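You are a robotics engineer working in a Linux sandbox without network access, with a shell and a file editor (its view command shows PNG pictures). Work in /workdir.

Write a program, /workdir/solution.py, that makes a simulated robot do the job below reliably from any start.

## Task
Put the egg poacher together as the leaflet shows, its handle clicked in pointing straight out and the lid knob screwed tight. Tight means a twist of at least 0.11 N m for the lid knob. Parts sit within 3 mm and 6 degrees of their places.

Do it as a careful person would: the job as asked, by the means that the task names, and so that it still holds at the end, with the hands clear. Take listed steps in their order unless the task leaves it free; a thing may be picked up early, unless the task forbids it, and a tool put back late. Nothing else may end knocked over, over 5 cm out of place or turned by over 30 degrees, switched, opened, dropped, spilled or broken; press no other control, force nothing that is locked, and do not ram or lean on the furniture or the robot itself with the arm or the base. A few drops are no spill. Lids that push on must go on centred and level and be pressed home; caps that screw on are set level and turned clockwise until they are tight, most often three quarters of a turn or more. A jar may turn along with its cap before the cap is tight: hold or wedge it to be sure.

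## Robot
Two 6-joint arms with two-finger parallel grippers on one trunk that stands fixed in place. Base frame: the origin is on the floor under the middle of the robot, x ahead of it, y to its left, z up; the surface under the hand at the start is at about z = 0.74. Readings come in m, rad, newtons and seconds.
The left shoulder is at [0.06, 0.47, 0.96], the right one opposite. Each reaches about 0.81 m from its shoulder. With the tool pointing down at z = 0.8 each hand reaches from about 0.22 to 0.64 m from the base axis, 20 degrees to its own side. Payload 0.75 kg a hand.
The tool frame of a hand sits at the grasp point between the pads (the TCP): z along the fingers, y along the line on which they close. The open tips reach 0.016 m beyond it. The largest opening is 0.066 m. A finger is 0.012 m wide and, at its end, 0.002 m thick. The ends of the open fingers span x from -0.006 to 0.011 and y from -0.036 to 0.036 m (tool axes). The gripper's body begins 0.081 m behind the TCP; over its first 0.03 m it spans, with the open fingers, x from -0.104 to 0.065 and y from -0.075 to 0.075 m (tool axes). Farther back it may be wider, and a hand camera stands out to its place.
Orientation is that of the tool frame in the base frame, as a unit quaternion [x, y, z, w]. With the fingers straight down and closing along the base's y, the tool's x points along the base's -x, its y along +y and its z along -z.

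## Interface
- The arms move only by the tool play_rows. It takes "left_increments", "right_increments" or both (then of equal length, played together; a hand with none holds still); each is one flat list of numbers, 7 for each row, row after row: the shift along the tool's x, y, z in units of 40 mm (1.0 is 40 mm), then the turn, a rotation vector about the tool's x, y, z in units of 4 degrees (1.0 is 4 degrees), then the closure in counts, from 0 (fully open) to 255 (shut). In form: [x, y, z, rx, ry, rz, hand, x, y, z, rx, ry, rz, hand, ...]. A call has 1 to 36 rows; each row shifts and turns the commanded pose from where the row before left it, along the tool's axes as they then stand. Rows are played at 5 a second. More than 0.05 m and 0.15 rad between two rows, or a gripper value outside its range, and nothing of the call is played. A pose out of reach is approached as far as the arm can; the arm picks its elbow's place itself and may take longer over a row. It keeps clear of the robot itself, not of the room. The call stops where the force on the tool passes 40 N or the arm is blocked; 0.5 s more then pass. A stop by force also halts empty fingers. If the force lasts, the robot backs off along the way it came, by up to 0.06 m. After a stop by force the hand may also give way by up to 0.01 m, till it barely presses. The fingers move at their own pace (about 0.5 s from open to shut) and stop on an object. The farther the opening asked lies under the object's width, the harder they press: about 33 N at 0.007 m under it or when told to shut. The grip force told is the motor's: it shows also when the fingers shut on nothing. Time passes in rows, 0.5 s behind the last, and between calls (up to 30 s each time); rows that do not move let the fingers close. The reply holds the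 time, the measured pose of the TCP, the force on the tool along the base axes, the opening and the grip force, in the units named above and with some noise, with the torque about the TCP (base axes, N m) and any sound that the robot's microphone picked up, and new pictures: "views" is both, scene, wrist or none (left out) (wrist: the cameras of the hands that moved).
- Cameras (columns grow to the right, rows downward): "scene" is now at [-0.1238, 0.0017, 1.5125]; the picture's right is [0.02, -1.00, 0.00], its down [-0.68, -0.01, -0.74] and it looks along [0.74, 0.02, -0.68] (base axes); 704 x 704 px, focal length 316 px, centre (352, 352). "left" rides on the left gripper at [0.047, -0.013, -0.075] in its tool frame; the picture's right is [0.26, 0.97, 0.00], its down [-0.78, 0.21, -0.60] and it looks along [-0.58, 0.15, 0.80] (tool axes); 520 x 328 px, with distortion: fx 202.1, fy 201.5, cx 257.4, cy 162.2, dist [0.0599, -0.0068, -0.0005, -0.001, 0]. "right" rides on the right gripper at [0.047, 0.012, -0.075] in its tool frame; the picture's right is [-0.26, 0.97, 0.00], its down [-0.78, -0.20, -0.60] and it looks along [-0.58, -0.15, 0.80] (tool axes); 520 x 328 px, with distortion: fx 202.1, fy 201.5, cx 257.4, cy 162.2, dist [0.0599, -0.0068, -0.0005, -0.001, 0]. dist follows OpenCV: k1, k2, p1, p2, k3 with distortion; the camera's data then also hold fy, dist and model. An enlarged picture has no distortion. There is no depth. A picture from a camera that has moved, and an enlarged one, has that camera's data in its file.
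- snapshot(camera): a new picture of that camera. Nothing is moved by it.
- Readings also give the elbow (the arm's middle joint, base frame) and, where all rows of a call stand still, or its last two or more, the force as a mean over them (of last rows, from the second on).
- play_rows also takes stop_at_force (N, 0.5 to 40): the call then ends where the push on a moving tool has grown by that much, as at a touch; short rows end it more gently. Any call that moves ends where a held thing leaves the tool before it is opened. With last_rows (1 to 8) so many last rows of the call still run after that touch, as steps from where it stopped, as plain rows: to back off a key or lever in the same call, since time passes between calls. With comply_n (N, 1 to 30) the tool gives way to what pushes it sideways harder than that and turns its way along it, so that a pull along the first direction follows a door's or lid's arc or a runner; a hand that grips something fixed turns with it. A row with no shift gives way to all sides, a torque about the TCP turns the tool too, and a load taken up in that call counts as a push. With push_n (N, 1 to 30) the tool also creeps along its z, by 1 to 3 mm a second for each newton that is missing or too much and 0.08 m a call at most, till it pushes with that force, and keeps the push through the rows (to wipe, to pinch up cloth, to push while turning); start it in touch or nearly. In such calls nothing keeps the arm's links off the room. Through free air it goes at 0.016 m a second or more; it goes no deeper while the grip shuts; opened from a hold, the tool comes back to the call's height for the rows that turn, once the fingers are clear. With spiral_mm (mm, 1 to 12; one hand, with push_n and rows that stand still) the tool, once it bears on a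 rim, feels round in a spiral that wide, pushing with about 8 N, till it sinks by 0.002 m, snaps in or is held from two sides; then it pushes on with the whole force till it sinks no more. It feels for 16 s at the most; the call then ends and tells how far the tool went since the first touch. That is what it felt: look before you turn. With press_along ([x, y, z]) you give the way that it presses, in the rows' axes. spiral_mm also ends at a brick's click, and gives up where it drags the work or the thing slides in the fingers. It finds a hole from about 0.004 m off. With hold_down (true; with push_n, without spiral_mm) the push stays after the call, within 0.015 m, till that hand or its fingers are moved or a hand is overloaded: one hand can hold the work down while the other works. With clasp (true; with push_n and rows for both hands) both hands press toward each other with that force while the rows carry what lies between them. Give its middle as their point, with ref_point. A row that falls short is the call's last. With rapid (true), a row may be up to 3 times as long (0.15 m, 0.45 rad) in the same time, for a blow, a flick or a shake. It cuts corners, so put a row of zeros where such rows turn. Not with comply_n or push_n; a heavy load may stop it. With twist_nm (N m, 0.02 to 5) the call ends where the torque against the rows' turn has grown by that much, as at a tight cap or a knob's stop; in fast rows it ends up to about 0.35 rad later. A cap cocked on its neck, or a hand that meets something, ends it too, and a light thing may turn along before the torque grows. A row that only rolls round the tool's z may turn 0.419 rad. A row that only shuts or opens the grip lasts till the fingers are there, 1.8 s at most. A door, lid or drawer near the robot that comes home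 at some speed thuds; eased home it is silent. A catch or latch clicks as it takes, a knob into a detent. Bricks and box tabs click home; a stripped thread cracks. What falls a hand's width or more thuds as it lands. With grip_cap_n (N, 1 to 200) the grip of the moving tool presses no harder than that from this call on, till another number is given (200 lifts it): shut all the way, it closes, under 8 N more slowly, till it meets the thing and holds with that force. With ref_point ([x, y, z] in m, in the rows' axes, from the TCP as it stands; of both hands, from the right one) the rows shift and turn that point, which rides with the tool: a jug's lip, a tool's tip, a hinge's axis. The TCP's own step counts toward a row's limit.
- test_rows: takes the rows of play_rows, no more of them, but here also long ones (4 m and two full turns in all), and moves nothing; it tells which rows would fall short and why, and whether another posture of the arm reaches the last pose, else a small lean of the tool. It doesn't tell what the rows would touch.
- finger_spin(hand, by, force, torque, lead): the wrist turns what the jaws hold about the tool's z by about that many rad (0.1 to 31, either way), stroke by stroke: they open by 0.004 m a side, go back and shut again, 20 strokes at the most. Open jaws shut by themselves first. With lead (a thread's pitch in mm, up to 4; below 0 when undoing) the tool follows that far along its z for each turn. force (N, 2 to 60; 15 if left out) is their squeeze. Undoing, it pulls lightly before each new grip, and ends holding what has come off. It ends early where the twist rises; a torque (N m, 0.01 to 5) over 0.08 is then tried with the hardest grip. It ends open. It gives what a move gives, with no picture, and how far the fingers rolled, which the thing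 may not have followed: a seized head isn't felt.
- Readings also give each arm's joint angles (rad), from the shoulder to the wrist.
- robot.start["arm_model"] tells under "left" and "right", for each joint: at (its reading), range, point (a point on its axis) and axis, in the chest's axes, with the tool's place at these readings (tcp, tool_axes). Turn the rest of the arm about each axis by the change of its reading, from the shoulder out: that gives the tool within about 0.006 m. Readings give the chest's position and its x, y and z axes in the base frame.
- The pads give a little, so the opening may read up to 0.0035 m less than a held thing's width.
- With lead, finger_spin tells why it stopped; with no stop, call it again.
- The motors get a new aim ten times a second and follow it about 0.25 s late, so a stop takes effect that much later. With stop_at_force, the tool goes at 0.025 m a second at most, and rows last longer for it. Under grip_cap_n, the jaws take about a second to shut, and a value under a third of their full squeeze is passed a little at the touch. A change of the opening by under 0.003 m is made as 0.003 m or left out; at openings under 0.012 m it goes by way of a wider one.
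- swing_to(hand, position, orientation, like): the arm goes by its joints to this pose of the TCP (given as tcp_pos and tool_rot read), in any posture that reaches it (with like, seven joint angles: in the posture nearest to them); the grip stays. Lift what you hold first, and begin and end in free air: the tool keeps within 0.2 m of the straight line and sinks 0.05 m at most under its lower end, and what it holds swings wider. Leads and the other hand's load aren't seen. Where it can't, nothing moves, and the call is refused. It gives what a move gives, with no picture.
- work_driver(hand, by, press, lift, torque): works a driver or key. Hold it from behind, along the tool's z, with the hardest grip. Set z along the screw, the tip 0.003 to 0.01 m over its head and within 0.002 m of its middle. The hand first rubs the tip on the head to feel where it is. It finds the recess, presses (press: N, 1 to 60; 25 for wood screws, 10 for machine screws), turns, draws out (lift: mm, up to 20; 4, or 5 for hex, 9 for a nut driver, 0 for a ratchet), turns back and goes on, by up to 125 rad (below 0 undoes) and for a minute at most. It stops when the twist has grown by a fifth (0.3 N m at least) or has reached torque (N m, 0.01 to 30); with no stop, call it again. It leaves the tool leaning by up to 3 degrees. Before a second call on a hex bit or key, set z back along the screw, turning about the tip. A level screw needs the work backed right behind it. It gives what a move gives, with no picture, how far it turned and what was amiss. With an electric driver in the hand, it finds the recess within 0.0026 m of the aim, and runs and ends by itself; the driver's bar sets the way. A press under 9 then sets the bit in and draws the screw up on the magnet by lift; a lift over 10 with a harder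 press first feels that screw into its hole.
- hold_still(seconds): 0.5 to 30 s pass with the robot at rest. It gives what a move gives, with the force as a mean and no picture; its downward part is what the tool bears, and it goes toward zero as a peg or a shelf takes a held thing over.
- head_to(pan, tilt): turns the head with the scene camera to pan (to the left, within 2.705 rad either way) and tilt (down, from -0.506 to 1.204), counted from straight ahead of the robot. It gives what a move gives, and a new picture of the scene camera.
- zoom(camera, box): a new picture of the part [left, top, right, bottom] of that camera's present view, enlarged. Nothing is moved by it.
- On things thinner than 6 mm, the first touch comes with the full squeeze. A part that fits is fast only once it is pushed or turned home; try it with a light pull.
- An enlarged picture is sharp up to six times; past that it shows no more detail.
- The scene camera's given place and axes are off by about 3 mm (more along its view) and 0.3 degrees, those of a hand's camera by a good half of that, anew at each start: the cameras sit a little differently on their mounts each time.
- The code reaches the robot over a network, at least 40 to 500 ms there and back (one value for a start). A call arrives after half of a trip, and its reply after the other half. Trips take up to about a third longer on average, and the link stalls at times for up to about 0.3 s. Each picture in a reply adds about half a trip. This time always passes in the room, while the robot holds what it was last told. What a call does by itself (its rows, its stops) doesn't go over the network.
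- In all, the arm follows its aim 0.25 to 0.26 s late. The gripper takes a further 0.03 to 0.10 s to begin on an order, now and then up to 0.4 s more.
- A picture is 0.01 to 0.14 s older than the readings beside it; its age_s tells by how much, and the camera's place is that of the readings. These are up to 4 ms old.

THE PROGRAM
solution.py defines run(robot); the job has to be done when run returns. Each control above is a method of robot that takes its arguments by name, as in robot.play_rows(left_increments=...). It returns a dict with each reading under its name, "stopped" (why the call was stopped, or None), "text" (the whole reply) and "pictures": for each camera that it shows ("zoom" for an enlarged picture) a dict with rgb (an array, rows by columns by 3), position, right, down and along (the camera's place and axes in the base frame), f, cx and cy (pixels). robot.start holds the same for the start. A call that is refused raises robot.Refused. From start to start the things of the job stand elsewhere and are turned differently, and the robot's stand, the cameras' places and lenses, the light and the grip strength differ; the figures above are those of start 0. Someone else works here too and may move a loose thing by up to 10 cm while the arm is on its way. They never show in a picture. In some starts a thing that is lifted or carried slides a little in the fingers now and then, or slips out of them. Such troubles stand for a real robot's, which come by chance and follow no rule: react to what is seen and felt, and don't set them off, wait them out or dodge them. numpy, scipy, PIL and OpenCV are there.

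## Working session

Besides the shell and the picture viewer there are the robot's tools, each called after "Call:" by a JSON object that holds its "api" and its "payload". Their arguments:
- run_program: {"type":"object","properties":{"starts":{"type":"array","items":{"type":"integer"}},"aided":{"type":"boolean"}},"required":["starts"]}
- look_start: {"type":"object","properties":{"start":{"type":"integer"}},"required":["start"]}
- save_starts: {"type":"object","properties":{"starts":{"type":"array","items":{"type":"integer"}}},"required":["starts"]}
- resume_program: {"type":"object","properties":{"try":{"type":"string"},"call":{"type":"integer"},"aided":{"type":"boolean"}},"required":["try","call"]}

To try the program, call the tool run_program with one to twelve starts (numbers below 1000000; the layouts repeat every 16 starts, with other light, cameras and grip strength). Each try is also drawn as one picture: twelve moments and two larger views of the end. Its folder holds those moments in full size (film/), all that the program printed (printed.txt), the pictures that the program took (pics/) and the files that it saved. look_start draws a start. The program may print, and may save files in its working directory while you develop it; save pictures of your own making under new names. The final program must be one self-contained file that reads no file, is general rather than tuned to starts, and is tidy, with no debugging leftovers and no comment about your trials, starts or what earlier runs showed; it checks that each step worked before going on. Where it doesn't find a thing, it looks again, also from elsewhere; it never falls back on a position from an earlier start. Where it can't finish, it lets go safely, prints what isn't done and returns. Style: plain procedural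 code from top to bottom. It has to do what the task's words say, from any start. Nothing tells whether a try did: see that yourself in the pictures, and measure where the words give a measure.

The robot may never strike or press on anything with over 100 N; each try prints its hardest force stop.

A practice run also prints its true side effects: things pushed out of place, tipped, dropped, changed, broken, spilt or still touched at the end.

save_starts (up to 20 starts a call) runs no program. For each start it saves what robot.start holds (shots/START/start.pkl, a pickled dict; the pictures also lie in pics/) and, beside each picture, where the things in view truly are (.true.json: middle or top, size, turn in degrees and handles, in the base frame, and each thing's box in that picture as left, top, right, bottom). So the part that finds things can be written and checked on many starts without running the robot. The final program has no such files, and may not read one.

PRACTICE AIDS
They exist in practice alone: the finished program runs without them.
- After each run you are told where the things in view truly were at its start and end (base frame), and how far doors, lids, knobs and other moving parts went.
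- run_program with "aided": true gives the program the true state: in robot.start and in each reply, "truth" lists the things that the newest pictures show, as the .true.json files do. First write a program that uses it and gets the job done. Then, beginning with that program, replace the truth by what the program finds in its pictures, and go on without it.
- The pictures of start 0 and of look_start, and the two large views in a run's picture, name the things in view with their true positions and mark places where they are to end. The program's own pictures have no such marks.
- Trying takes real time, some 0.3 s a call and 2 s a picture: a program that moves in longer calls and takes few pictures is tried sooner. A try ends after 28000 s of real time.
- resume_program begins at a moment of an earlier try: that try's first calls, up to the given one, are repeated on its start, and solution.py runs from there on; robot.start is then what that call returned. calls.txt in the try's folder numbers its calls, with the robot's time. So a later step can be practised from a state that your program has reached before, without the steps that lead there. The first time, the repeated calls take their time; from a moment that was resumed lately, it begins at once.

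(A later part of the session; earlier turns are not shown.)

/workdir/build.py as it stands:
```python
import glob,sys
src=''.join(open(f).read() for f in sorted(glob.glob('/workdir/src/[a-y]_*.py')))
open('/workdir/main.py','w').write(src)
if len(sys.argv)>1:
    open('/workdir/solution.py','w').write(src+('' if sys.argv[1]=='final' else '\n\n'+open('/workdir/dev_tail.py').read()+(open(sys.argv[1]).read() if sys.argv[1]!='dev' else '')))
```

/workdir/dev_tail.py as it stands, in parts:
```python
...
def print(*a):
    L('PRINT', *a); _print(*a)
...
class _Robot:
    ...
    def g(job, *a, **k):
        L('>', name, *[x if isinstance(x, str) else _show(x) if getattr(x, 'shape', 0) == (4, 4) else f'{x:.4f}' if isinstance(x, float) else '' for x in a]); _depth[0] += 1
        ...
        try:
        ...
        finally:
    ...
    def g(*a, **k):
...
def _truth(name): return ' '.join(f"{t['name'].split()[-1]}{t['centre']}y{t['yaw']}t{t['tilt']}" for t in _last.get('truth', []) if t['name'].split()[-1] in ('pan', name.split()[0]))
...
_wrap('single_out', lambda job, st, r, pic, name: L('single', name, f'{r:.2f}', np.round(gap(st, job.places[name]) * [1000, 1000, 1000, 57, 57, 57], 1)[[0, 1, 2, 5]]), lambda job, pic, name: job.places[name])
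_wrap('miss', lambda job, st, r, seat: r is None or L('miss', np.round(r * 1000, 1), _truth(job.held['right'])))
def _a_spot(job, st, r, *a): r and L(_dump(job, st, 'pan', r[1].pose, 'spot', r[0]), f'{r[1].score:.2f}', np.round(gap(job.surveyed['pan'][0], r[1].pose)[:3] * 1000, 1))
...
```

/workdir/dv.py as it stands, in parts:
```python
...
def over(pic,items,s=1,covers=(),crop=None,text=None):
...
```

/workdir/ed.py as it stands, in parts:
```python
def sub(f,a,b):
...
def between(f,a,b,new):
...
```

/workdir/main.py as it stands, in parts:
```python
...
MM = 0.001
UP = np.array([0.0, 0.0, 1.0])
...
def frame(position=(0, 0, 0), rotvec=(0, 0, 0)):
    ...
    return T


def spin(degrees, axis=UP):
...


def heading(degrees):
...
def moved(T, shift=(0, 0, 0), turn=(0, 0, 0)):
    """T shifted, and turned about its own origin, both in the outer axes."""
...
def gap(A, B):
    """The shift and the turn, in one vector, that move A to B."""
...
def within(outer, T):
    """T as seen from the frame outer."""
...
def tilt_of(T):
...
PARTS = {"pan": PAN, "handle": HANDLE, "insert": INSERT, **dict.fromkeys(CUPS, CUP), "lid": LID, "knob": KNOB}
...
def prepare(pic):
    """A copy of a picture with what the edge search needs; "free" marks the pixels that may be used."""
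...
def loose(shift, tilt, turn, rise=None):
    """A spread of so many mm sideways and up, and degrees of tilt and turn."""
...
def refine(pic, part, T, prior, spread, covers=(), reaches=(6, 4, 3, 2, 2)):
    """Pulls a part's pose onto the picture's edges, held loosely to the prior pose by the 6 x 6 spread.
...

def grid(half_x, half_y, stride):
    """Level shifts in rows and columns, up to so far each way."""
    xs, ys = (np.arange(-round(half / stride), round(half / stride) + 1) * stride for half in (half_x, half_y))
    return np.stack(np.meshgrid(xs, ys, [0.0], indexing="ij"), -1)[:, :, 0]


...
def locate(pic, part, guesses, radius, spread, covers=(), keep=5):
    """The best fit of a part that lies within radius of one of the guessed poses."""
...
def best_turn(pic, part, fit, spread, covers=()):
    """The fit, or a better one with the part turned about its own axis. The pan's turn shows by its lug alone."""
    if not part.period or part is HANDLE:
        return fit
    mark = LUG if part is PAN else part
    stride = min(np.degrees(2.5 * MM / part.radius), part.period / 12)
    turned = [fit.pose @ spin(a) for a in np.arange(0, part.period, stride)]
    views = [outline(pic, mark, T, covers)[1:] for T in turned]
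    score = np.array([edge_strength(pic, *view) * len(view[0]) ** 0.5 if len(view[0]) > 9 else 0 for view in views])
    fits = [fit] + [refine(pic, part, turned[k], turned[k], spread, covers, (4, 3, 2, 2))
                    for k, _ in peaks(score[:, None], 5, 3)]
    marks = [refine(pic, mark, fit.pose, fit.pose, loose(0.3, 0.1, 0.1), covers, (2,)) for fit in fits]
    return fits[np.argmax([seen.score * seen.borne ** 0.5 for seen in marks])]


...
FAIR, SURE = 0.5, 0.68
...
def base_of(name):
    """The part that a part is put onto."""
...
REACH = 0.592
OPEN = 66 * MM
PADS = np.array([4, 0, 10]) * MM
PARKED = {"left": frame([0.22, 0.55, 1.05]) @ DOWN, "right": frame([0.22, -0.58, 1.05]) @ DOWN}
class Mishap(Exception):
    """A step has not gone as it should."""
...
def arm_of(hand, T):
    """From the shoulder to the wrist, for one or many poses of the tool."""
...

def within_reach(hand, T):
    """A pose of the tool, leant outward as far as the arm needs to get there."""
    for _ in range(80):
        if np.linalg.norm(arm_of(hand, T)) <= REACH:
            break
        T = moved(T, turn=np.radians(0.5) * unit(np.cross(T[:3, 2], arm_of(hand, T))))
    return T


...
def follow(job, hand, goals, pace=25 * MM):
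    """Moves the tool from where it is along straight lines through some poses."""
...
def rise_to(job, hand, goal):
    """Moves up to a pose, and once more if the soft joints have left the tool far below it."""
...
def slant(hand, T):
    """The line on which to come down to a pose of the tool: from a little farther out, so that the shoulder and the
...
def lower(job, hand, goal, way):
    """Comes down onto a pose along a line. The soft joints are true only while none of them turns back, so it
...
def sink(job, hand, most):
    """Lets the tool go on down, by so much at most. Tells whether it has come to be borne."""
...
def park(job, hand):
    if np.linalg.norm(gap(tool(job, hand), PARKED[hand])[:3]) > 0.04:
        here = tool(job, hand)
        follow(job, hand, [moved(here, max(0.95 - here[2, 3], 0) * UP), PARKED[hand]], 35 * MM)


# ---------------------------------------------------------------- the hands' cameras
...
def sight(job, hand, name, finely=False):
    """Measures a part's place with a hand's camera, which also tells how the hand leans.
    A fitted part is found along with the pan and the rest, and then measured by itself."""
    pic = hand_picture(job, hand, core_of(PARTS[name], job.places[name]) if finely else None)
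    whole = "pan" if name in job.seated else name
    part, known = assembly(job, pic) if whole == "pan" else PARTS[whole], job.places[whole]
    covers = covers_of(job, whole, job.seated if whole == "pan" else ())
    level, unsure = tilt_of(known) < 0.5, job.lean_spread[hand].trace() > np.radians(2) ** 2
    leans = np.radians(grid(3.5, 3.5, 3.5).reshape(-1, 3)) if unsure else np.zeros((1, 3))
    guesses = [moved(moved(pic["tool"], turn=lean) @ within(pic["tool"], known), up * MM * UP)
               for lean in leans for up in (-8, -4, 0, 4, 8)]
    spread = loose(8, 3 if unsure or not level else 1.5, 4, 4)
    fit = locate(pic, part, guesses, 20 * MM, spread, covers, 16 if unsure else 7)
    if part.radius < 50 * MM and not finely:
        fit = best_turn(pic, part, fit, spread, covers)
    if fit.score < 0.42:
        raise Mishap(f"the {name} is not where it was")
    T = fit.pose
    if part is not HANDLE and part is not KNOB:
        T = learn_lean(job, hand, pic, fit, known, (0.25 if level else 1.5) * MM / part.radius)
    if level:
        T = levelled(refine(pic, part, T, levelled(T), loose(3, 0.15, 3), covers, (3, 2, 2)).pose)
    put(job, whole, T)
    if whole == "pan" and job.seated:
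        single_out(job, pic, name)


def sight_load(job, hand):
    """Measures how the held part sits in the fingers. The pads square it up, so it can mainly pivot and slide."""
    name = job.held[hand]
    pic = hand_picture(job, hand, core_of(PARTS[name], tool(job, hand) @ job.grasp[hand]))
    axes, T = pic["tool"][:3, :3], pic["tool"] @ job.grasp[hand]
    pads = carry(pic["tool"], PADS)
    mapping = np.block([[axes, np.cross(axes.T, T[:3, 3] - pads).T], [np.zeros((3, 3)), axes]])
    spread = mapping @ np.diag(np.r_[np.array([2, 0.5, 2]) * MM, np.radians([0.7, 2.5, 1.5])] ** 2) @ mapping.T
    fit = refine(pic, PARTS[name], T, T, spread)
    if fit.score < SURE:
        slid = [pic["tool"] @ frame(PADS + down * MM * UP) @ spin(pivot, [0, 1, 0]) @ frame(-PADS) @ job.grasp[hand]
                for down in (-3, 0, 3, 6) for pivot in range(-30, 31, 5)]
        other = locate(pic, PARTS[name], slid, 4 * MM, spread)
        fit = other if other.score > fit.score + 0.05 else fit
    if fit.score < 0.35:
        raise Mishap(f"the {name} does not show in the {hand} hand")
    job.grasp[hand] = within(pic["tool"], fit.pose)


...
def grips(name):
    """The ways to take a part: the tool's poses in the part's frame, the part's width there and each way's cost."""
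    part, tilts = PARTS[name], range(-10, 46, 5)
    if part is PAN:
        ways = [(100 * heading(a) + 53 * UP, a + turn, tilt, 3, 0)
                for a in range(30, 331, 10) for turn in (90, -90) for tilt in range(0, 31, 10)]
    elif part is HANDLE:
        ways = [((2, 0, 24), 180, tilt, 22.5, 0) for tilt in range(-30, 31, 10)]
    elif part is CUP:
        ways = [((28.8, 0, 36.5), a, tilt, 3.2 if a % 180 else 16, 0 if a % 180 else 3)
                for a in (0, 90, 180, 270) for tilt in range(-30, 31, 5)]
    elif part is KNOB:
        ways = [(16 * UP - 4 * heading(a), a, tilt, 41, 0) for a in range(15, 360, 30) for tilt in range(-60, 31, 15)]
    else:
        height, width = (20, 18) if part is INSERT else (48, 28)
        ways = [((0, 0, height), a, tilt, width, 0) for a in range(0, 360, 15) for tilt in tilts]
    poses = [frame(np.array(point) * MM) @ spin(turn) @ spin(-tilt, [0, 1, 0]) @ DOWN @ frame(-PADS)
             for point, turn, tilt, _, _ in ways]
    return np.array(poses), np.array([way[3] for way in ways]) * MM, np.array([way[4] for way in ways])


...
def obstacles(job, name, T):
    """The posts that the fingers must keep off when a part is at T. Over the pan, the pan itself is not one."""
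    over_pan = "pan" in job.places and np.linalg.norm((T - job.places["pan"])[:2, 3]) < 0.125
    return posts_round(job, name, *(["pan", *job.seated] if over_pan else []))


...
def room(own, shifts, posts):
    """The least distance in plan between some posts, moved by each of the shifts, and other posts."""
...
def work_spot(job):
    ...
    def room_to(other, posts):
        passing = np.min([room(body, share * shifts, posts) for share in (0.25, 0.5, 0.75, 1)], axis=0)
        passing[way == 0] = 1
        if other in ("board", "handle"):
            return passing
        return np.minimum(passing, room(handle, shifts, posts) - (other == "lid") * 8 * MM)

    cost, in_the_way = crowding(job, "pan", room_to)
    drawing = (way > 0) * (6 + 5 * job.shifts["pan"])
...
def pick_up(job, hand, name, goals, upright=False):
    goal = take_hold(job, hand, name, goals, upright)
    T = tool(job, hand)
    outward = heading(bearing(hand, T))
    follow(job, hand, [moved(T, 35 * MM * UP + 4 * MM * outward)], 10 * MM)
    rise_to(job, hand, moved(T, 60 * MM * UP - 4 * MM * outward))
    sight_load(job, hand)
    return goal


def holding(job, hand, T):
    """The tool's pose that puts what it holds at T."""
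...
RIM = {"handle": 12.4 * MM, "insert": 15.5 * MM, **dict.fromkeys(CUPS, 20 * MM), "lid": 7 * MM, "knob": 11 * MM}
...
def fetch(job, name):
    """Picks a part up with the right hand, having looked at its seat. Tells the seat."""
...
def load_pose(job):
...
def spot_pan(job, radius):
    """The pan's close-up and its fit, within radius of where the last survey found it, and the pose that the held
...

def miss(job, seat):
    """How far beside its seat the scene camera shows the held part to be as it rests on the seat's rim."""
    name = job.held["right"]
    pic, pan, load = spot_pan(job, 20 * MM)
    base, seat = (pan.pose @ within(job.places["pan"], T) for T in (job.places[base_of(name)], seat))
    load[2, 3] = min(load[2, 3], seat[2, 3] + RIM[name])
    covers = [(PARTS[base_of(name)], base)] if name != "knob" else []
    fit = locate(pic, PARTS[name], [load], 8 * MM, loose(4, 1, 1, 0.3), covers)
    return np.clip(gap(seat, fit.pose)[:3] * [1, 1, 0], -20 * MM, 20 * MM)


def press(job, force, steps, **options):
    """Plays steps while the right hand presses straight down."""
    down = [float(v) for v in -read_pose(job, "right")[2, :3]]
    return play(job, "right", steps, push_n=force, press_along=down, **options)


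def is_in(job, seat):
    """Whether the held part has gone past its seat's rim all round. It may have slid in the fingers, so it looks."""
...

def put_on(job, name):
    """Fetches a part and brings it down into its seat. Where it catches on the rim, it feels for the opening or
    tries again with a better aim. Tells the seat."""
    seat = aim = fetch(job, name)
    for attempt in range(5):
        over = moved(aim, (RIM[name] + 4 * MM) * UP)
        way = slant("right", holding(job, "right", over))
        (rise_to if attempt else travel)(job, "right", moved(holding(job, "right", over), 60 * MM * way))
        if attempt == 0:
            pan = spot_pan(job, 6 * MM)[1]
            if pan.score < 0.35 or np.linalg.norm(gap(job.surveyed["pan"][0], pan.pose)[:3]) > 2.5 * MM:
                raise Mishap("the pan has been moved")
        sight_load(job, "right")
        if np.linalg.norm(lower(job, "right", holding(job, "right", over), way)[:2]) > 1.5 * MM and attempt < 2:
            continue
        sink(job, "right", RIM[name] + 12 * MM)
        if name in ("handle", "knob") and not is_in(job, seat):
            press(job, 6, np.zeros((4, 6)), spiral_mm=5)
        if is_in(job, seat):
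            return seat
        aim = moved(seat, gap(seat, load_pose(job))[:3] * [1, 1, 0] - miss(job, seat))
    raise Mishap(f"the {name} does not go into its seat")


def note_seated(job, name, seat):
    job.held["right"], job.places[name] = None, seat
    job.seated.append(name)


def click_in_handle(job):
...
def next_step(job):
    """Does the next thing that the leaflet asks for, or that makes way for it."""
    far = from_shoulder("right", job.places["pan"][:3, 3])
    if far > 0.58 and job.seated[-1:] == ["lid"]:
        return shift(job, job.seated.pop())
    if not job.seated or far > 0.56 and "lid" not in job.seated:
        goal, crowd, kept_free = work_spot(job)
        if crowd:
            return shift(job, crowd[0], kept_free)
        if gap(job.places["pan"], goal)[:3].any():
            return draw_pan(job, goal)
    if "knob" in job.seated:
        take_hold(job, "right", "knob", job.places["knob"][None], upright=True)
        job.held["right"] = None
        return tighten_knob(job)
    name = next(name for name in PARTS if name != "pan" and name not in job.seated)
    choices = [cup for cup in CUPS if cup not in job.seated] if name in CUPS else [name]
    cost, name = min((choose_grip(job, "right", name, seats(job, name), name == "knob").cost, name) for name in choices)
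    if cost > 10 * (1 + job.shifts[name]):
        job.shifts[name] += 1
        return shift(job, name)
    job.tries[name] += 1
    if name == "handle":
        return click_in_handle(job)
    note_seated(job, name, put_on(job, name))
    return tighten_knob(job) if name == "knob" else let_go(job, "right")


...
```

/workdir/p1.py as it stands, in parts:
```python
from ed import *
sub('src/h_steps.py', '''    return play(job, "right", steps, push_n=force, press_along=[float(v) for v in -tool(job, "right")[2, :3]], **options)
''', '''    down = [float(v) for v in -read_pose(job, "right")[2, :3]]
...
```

```bash
cd /workdir; cat > p2.py <<'EOF'
from ed import *
between('src/e_arms.py', '    level, unsure = tilt_of(known)', '    if part.radius < 50 * MM and not finely', '''    level = tilt_of(known) < 0.5
    while True:
        unsure = job.lean_spread[hand].trace() > np.radians(2) ** 2
        leans = np.radians(grid(3.5, 3.5, 3.5).reshape(-1, 3)) if unsure else np.zeros((1, 3))
        guesses = [moved(moved(pic["tool"], turn=lean) @ within(pic["tool"], known), up * MM * UP)
                   for lean in leans for up in range(-12, 13, 4)]
        spread = loose(8, 3 if unsure or not level else 1.5, 4, 4)
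        fit = locate(pic, part, guesses, 20 * MM, spread, covers, 16 if unsure else 7)
        if unsure or fit.score > 0.58:
            break
        job.lean_spread[hand] += LEAN_PLAY
''')
sub('src/e_arms.py', '''PADS = np''', '''LEAN_PLAY = np.radians(2.5) ** 2 * np.eye(2)
PADS = np''')
sub('src/e_arms.py', '''PARKED[hand]], 35 * MM)
''', '''PARKED[hand]], 35 * MM)
        job.lean_spread[hand] += LEAN_PLAY
''')
between('src/e_arms.py', '    fit = refine(pic, PARTS[name], T, T, spread)\n    if fit.score < SURE', '    if fit.score < 0.35', '''    fit = refine(pic, PARTS[name], T, T, spread)
    for pivots, margin in (((-5, 0, 5), 1.1), (range(-30, 31, 5), 1.25)):
        if fit.score < SURE:
            slid = [pic["tool"] @ frame(PADS + down * MM * UP) @ spin(pivot, [0, 1, 0]) @ frame(-PADS) @ job.grasp[hand]
                    for down in range(-3, 13, 3) for pivot in pivots]
            other = locate(pic, PARTS[name], slid, 6 * MM, spread, keep=8)
            fit = other if merit(other) > margin * merit(fit) else fit
''')
sub('src/c_pictures.py', '''def grid(half_x''', '''def merit(fit):
    """A fit's worth beside one that shows other edges of the part: its score, weighted by how many bear it out."""
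    return fit.score * fit.borne ** 0.5


def grid(half_x''')
sub('src/c_pictures.py', "[seen.score * seen.borne ** 0.5 for seen in marks]", "[merit(seen) for seen in marks]")
sub('src/e_arms.py', '''def within_reach(hand, T):''', '''def within_reach(hand, T, reach=REACH):''')
sub('src/e_arms.py', '''arm_of(hand, T)) <= REACH''', '''arm_of(hand, T)) <= reach''')
sub('src/g_handling.py', '''    follow(job, hand, [moved(T, 35 * MM * UP + 4 * MM * outward)], 10 * MM)
    rise_to(job, hand, moved(T, 60 * MM * UP - 4 * MM * outward))
''', '''    follow(job, hand, [within_reach(hand, moved(T, 35 * MM * UP + 4 * MM * outward), 0.582)], 10 * MM)
    rise_to(job, hand, within_reach(hand, moved(T, 60 * MM * UP - 4 * MM * outward), 0.572))
''')
sub('src/f_plans.py', '''    over_pan = "pan" in job.places and np.linalg.norm((T - job.places["pan"])[:2, 3]) < 0.125
''', '''    x, y, z = (T - job.places["pan"])[:3, 3]
    over_pan = np.hypot(x, y) < (0.125 if z > 15 * MM else 0.09)
''')
sub('src/f_plans.py', '''        passing[way == 0] = 1
        if other in ("board", "handle"):
            return passing
''', '''        passing[way == 0] = 1
        if other == "handle":
            return np.minimum(passing, room(body, shifts, posts[:1]) - 14 * MM)
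        if other == "board":
            return passing
''')
sub('src/f_plans.py', '''                for a in (0, 90, 180, 270) for tilt in range(-30, 31, 5)]
''', '''                for a in (0, 90, 180, 270) for tilt in range(-30, 31, 5)]
        ways += [(28 * heading(a) + 25 * UP, a + turn, tilt, 6.5, 12)
                 for a in range(60, 301, 30) for turn in (90, -90) for tilt in (-15, 0, 15)]
''')
between('src/h_steps.py', 'def miss(', 'def press', '''def miss(job, seat):
    """How far beside its seat the scene camera shows the held part to be as it rests on the seat's rim, and where it
    shows the pan."""
    name = job.held["right"]
    pic, pan, load = spot_pan(job, 20 * MM)
    base, seat = (pan.pose @ within(job.places["pan"], T) for T in (job.places[base_of(name)], seat))
    load[2, 3] = min(load[2, 3], seat[2, 3] + RIM[name])
    covers = [(PARTS[base_of(name)], base)] if name != "knob" else []
    fit = locate(pic, PARTS[name], [load], 8 * MM, loose(4, 1, 1, 0.3), covers)
    return np.clip(gap(seat, fit.pose)[:3] * [1, 1, 0], -20 * MM, 20 * MM), pan.pose


''')
between('src/h_steps.py', 'def put_on(', 'def note_seated', '''def put_on(job, name):
    """Fetches a part and brings it down into its seat. Where it catches on the rim, it feels for the opening or
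    tries again with a better aim, which follows the pan if that is nudged. Tells the seat."""
    seat = aim = fetch(job, name)
    pan, above = job.surveyed["pan"][0], (RIM[name] + 4 * MM) * UP
    for attempt in range(5):
        way = slant("right", holding(job, "right", aim))
        (rise_to if attempt else travel)(job, "right", moved(holding(job, "right", aim), above + 60 * MM * way))
        seen = spot_pan(job, (20 if attempt else 6) * MM)[1]
        nudge = seen.pose @ within(job.places["pan"], seat) - pan @ within(job.places["pan"], seat)
        if seen.score < 0.35 or np.linalg.norm(nudge[:2, 3]) > (10 if attempt else 3) * MM:
            raise Mishap("the pan has been moved")
        if attempt:
            aim, pan = moved(aim, nudge[:3, 3] * [1, 1, 0]), seen.pose
        sight_load(job, "right")
        short = lower(job, "right", moved(holding(job, "right", aim), above), way)
        if np.linalg.norm(short[:2]) > 1.5 * MM and attempt < 2:
            continue
        sink(job, "right", RIM[name] + 12 * MM)
        if name in ("handle", "knob") and not is_in(job, seat):
            press(job, 6, np.zeros((4, 6)), spiral_mm=5)
        if is_in(job, seat):
            return seat
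        off, pan = miss(job, seat)
        aim = moved(seat, gap(seat, load_pose(job))[:3] * [1, 1, 0] - off)
    raise Mishap(f"the {name} does not go into its seat")


''')
sub('src/h_steps.py', 'if cost > 10 * (1 + job.shifts[name]):', 'if cost > (6.5 if name == "insert" else 10) * (1 + job.shifts[name]):')
sub('dev_tail.py', "np.round(r * 1000, 1), _truth(job.held", "np.round(r[0] * 1000, 1), _truth(job.held")
EOF
python3 p2.py; python3 build.py; cat > t18.py <<'EOF'
from dv import *
import main,sys,glob
from multiprocessing import Pool
def one(f):
    d=load(f); job=SimpleNamespace(**d['job']); job.now=d['now']
    hand='right' if job.held['right'] else 'left'; name=job.held[hand]
    pic=prepare(d['pic']); pic['free']=d['pic']['free']
    main.hand_picture=lambda *a: pic
    old=d['T']
    try: sight_load(job,hand)
    except Mishap as e: return f+' '+str(e)
    new=pic['tool']@job.grasp[hand]; g=gap(old,new)
    if np.abs(g[:3]).max()>1.2*MM or np.abs(g[3:]).max()>0.03:
        a,b=(refine(pic,PARTS[name],T,T,loose(.01,.01,.01),(),(2,)) for T in (old,new))
        cv2.imwrite('/tmp/l_'+f[5:].replace('/d/','_')[:-4]+'.png',over(pic,[(PARTS[name],old),(PARTS[name],new)],text=f[5:]))
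        return f'{f[5:]} {a.score:.2f}/{a.borne:.0f} -> {b.score:.2f}/{b.borne:.0f} {np.round(g[:3]*1000,1)} {np.round(np.degrees(g[3:]),1)}'
fs=sorted(glob.glob('runs/02[45]*/d/*_load_*.pkl')); print(len(fs))
with Pool(6) as p:
    for r in p.imap(one,fs):
        if r: print(r)
EOF
nproc; time python3 t18.py
```

```text
2
632
024_start10/d/015_load_handle.pkl 0.70/48 -> 0.69/48 [ 0.4  1.7 -2.6] [-2.7  0.1 -0.8]
024_start10/d/022_load_handle.pkl 0.54/46 -> 0.65/57 [3.3 5.1 0.2] [-0.3 -0.1  0.8]
024_start10/d/029_load_handle.pkl 0.68/56 -> 0.63/41 [ 0.  -0.7  2.8] [ 16.  -18.7   0.3]
024_start10/d/034_load_handle.pkl 0.63/48 -> 0.67/49 [-0.7 -3.5  0. ] [-0.1  0.7 -0.4]
024_start4/d/049_load_cup1.pkl 0.36/31 -> 0.36/25 [-4.1  2.3 -2.5] [ 7.8 19.   0.5]
024_start4/d/051_load_cup1.pkl 0.36/31 -> 0.52/35 [1.1 4.3 2.8] [-4.1  4.2  0. ]
024_start4/d/052_load_cup1.pkl 0.39/27 -> 0.53/37 [-2.5 -3.2 -3.6] [-7.7  7.5 -0.2]
024_start5/d/041_load_handle.pkl 0.79/73 -> 0.81/76 [0.1 2.4 0.1] [ 3.3 -0.3  0.8]
024_start5/d/137_load_knob.pkl 0.48/55 -> 0.49/59 [ 1.2  0.8 -0.3] [ 2.3 -3.8  0. ]
024_start8/d/098_load_lid.pkl 0.65/108 -> 0.66/121 [ 2.5  0.5 -9. ] [ 0.6 -1.  -0.1]
024_start9/d/047_load_insert.pkl 0.58/104 -> 0.50/91 [-0.3  0.1 -2.4] [-3.7  2.8 -0.1]
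024_start9/d/053_load_insert.pkl 0.53/96 -> 0.53/94 [-2.2 -0.7  2.8] [-1.5  0.5  0.7]
runs/024_start9/d/075_load_cup3.pkl the cup 3 does not show in the right hand
025_start0/d/027_load_handle.pkl 0.63/53 -> 0.72/56 [ 1.2 14.2 -5.8] [25.6 -0.1 -0.1]
025_start0/d/033_load_handle.pkl 0.65/45 -> 0.58/48 [ -0.8 -15.8  -2.2] [-27.8   0.2  -0.2]
025_start11/d/055_load_cup3.pkl 0.71/56 -> 0.81/65 [ 1.  -0.4 -1.5] [-0.1 -0.5 -0.5]
025_start11/d/085_load_cup2.pkl 0.56/39 -> 0.73/52 [-4.2  0.7 -4.1] [1.3 9.4 0. ]
025_start12/d/059_load_handle.pkl 0.55/54 -> 0.52/51 [-1.6  2.1  1. ] [1.  0.6 0. ]
025_start12/d/060_load_handle.pkl 0.51/51 -> 0.54/57 [ 2.2 -2.8 -2.1] [-0.9 -0.7  0.1]
025_start12/d/071_load_handle.pkl 0.65/62 -> 0.71/66 [-0.5 -2.6  0.3] [-5.7 -0.4  0.6]
025_start3/d/063_load_cup2.pkl 0.71/68 -> 0.75/72 [-0.5 -0.9 -1.3] [-1.4  0.1 -0.4]
025_start9/d/032_load_cup2.pkl 0.46/32 -> 0.62/42 [-1.   7.2 -1.9] [14.4  4.1 -0.2]
025_start9/d/091_load_cup4.pkl 0.42/29 -> 0.74/50 [-8.2  1.4 -5.2] [ 4.  19.2 -0.3]
real	1m3.632s
user	1m59.749s
sys	0m6.104s
```

```bash
cd /workdir; python3 mont.py /tmp/m.png 3 520 /tmp/l_024_start10_029_load_handle.png /tmp/l_024_start4_049_load_cup1.png /tmp/l_024_start4_052_load_cup1.png /tmp/l_024_start8_098_load_lid.png /tmp/l_025_start9_032_load_cup2.png /tmp/l_025_start12_060_load_handle.png
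```

```text
(no output)
```

View /tmp/m.png

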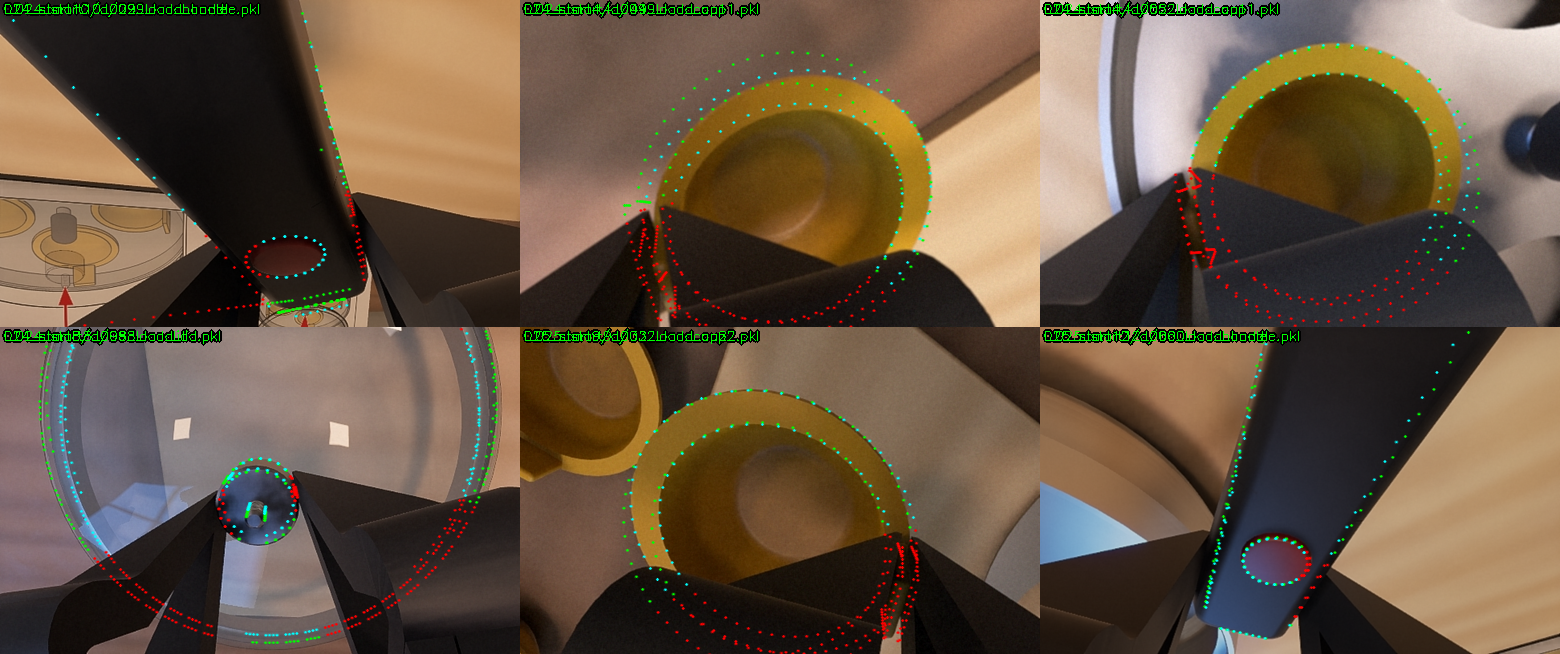

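```bash
cd /workdir; cat t6.py | head -70
```

```text
from dv import *
import json,glob
# plan-only simulation from the true layouts
def layout(s):
    P={}; k=0; ts={}
    for f in glob.glob(f'shots/{s}/pics/*.true.json'):
        d=json.load(open(f)); d=d if isinstance(d,list) else d.get('things',d)
        for t in d: ts[(t['name'],tuple(t['centre']))]=t
    for t in ts.values():
        n=t['name'].split()[-1]
        if n=='cup': k+=1; n=f'cup {k}'
        if n in PARTS and n!='pan': P[n]=resting(PARTS[n],spin(t['yaw']),t['centre'],t['centre'][2]-t['size'][2]/2)
    h=carry(P['handle'],HANDLE.middle); b=np.array([h[0]+.125,h[1]+.268,.752]); P['pan']=frame(b+[.04,.045,0])@spin(-90)
    return frame(b),P
if __name__=='__main__':
  for s in range(16):
    board,P=layout(s); t0=time.time()
    job=SimpleNamespace(board=board,places=P,seated=[],shifts={'pan':0},lean={'left':np.zeros(2),'right':np.zeros(2)}); log=[]
    def shift(n,keep=()):
        best=None
        for h in('right','left'):
            G,cr=free_spot(job,h,n,keep)
            if n in CUPS and 'insert' in job.seated:
                o=np.array([choose_grip(job,'right',n,seats(job,n),here=g).cost for g in G]); G=G[o<o.min()+1.5]
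            g=choose_grip(job,h,n,G)
            if best is None or g.cost<best[1].cost: best=(h,g,cr)
        h,g,cr=best
        if cr: return shift(cr[0],posts_at(PARTS[n],g.goal))
        log.append(f"{n[0]+n[-1]}>{h[0]}({g.goal[0,3]:.2f},{g.goal[1,3]:.2f})c{g.cost:.0f}"); P[n]=g.goal
    for _ in range(6):
        T,cr,keep=work_spot(job)
        if not cr: break
        shift(cr[0],keep)
    g=choose_grip(job,'right','pan',T[None]); log.append(f"PAN({T[0,3]:.3f},{T[1,3]:.3f})r{from_shoulder('right',T[:3,3]):.3f}c{g.cost:.0f}"); P['pan']=T
    for st in ('handle','insert',*['cup']*4,'lid','knob'):
        for _ in range(5):
            gs={n:choose_grip(job,'right',n,seats(job,n),n=='knob') for n in P if n.startswith(st) and n not in job.seated}
            if not gs: break
            n=min(gs,key=lambda n:gs[n].cost); g=gs[n]
            if g.cost<10*(1+_):
                P[n]=g.goal; job.seated.append(n); log.append(f"{n[0]+n[-1]}:{g.cost:.0f}/t{180-tilt_of(g.pose):.0f}"+('T' if abs(g.width-.016)<1e-4 else '')); break
            shift(n)
    print(s,' '.join(log),f'{time.time()-t0:.0f}s')
```

```bash
cd /workdir; sed -i "s/if g.cost<10\*(1+_):/if g.cost<(6.5 if n=='insert' else 10)*(1+_):/" t6.py; timeout 550 python3 t6.py
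```

```text
0 c4>r(0.34,-0.10)c0 kb>r(0.35,-0.26)c0 PAN(0.482,-0.187)r0.508c-4 he:0/t0 c1>l(0.30,0.08)c0 it>l(0.48,0.04)c1 it:4/t25 c4:0/t0 c1:1/t10 c3:3/t0 c2>l(0.30,0.00)c0 c2:4/t10T ld:1/t15 kb:0/t0 2s
1 c4>r(0.35,-0.24)c0 PAN(0.482,-0.137)r0.538c-1 he:0/t0 c3>l(0.30,0.00)c0 it>l(0.44,0.09)c2 it:5/t30 c4:0/t0 c3:1/t0 c2>l(0.30,0.00)c0 c2:1/t0 c1>l(0.30,0.00)c0 c1:4/t15T ld:0/t0 kb:0/t0 2s
2 c3>r(0.30,-0.18)c0 kb>r(0.54,-0.30)c0 PAN(0.462,-0.159)r0.508c-3 he:0/t0 c4>l(0.30,-0.00)c0 it>l(0.44,0.07)c1 it:3/t25 c3:0/t0 c4:1/t0 c1>l(0.30,0.00)c0 c1:1/t0 c2>l(0.30,0.00)c1 c2:5/t10T ld:0/t0 kb:0/t0 2s
3 PAN(0.482,-0.187)r0.508c-4 he:0/t0 it>l(0.45,0.04)c2 it:3/t20 c4:1/t0 c3>l(0.30,0.00)c0 c3:0/t0 c2>l(0.30,0.00)c0 c2:0/t0 c1>l(0.30,0.00)c0 c1:5/t10T ld:2/t20 kb:0/t0 2s
4 PAN(0.506,-0.249)r0.498c-4 he:1/t0 c2>r(0.30,-0.07)c0 c3>r(0.30,-0.32)c0 it>l(0.44,0.00)c1 it:1/t10 c3:0/t0 c2:0/t0 c4:1/t5 c1>l(0.30,0.00)c0 c1:1/t0 ld:1/t15 kb:0/t0 2s
5 c4>r(0.35,-0.26)c0 PAN(0.512,-0.255)r0.501c-3 he:1/t0 c3>l(0.30,0.00)c0 it>l(0.49,0.00)c4 it:2/t20 c3:0/t0 c1:0/t0 c4:1/t0 c2>l(0.30,0.00)c0 c2:2/t5 ld:2/t20 kb:0/t0 1s
6 c3>r(0.33,-0.19)c0 PAN(0.490,-0.141)r0.541c-1 he:0/t0 c2>l(0.30,0.02)c0 it>l(0.44,0.08)c1 it:5/t30 c3:0/t0 c2:1/t0 c4:1/t5 c1>l(0.30,0.00)c1 c1:6/t15T ld:0/t5 kb:0/t0 1s
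7 c4>l(0.30,-0.00)c0 kb>r(0.32,-0.17)c0 PAN(0.462,-0.108)r0.541c-1 he:0/t0 c2>l(0.30,-0.09)c1 c3>l(0.30,0.08)c0 it>l(0.45,0.12)c0 it:8/t40 c2:0/t0 c4:1/t0 c3:5/t20T c1>l(0.30,0.00)c0 c1:1/t0 ld:0/t0 kb:0/t0 2s
8 c4>r(0.34,-0.05)c0 PAN(0.482,-0.137)r0.538c-1 he:0/t0 c1>l(0.30,0.02)c0 c3>r(0.31,-0.14)c2 it>l(0.44,0.09)c1 it:5/t30 c3:0/t0 c4:0/t0 c1:2/t0 c2>l(0.30,0.00)c0 c2:6/t15T ld:0/t0 kb:0/t0 2s
9 c4>r(0.30,-0.12)c0 PAN(0.462,-0.137)r0.522c-4 he:0/t0 c1>l(0.30,0.11)c0 it>l(0.48,0.09)c1 it:8/t40 c3:0/t0 c4:1/t0 c1:10/t30T c2>l(0.30,0.00)c0 c2:1/t0 ld:0/t0 kb:0/t0 2s
10 kb>r(0.35,-0.14)c0 PAN(0.506,-0.199)r0.522c-4 he:0/t0 c2>l(0.30,-0.04)c1 c4>r(0.33,-0.22)c0 it>l(0.45,0.02)c1 it:1/t15 c4:0/t0 c2:0/t0 c3>l(0.30,0.00)c0 c3:1/t0 c1>l(0.30,0.00)c0 c1:4/t10T ld:2/t20 kb:0/t0 2s
11 c3>r(0.30,-0.01)c0 PAN(0.490,-0.141)r0.541c-1 he:0/t0 c1>l(0.30,0.14)c1 it>l(0.45,0.08)c1 it:5/t30 c3:0/t0 c4:1/t0 c1:5/t25 c2>l(0.30,0.00)c1 c2:6/t15T ld:0/t5 kb:0/t0 1s
12 kb>r(0.33,-0.16)c0 PAN(0.482,-0.187)r0.508c-4 he:0/t0 c1>l(0.30,0.00)c0 c4>l(0.30,0.10)c0 it>l(0.46,0.04)c1 it:3/t25 c1:0/t0 c3:0/t0 c4:6/t25T c2>l(0.30,0.00)c0 c2:1/t0 ld:1/t15 kb:1/t0 2s
13 kb>r(0.32,-0.08)c0 PAN(0.462,-0.159)r0.508c-3 he:0/t0 c2>l(0.30,0.09)c0 it>l(0.47,0.07)c0 it:5/t30 c3:0/t0 c4:0/t0 c2:1/t10 c1>l(0.30,0.00)c0 c1:4/t10T ld:0/t0 kb:1/t0 1s
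14 c4>r(0.35,-0.31)c0 PAN(0.494,-0.228)r0.497c-4 he:0/t0 it>l(0.47,0.00)c1 it:1/t15 c4:0/t0 c3:1/t10 c2:3/t25 c1>l(0.30,0.00)c0 c1:1/t0 ld:0/t5 kb:0/t0 1s
15 c3>r(0.30,-0.13)c0 PAN(0.462,-0.159)r0.508c-3 he:0/t0 c2>l(0.30,-0.03)c0 it>l(0.48,0.07)c2 it:6/t30 c3:0/t0 c2:1/t0 c4:9/t30T c1>l(0.30,-0.03)c0 c1:5/t10T ld:0/t0 kb:3/t0 1s
```

```bash
cd /workdir; python3 build.py dev
```

```text
(no output)
```

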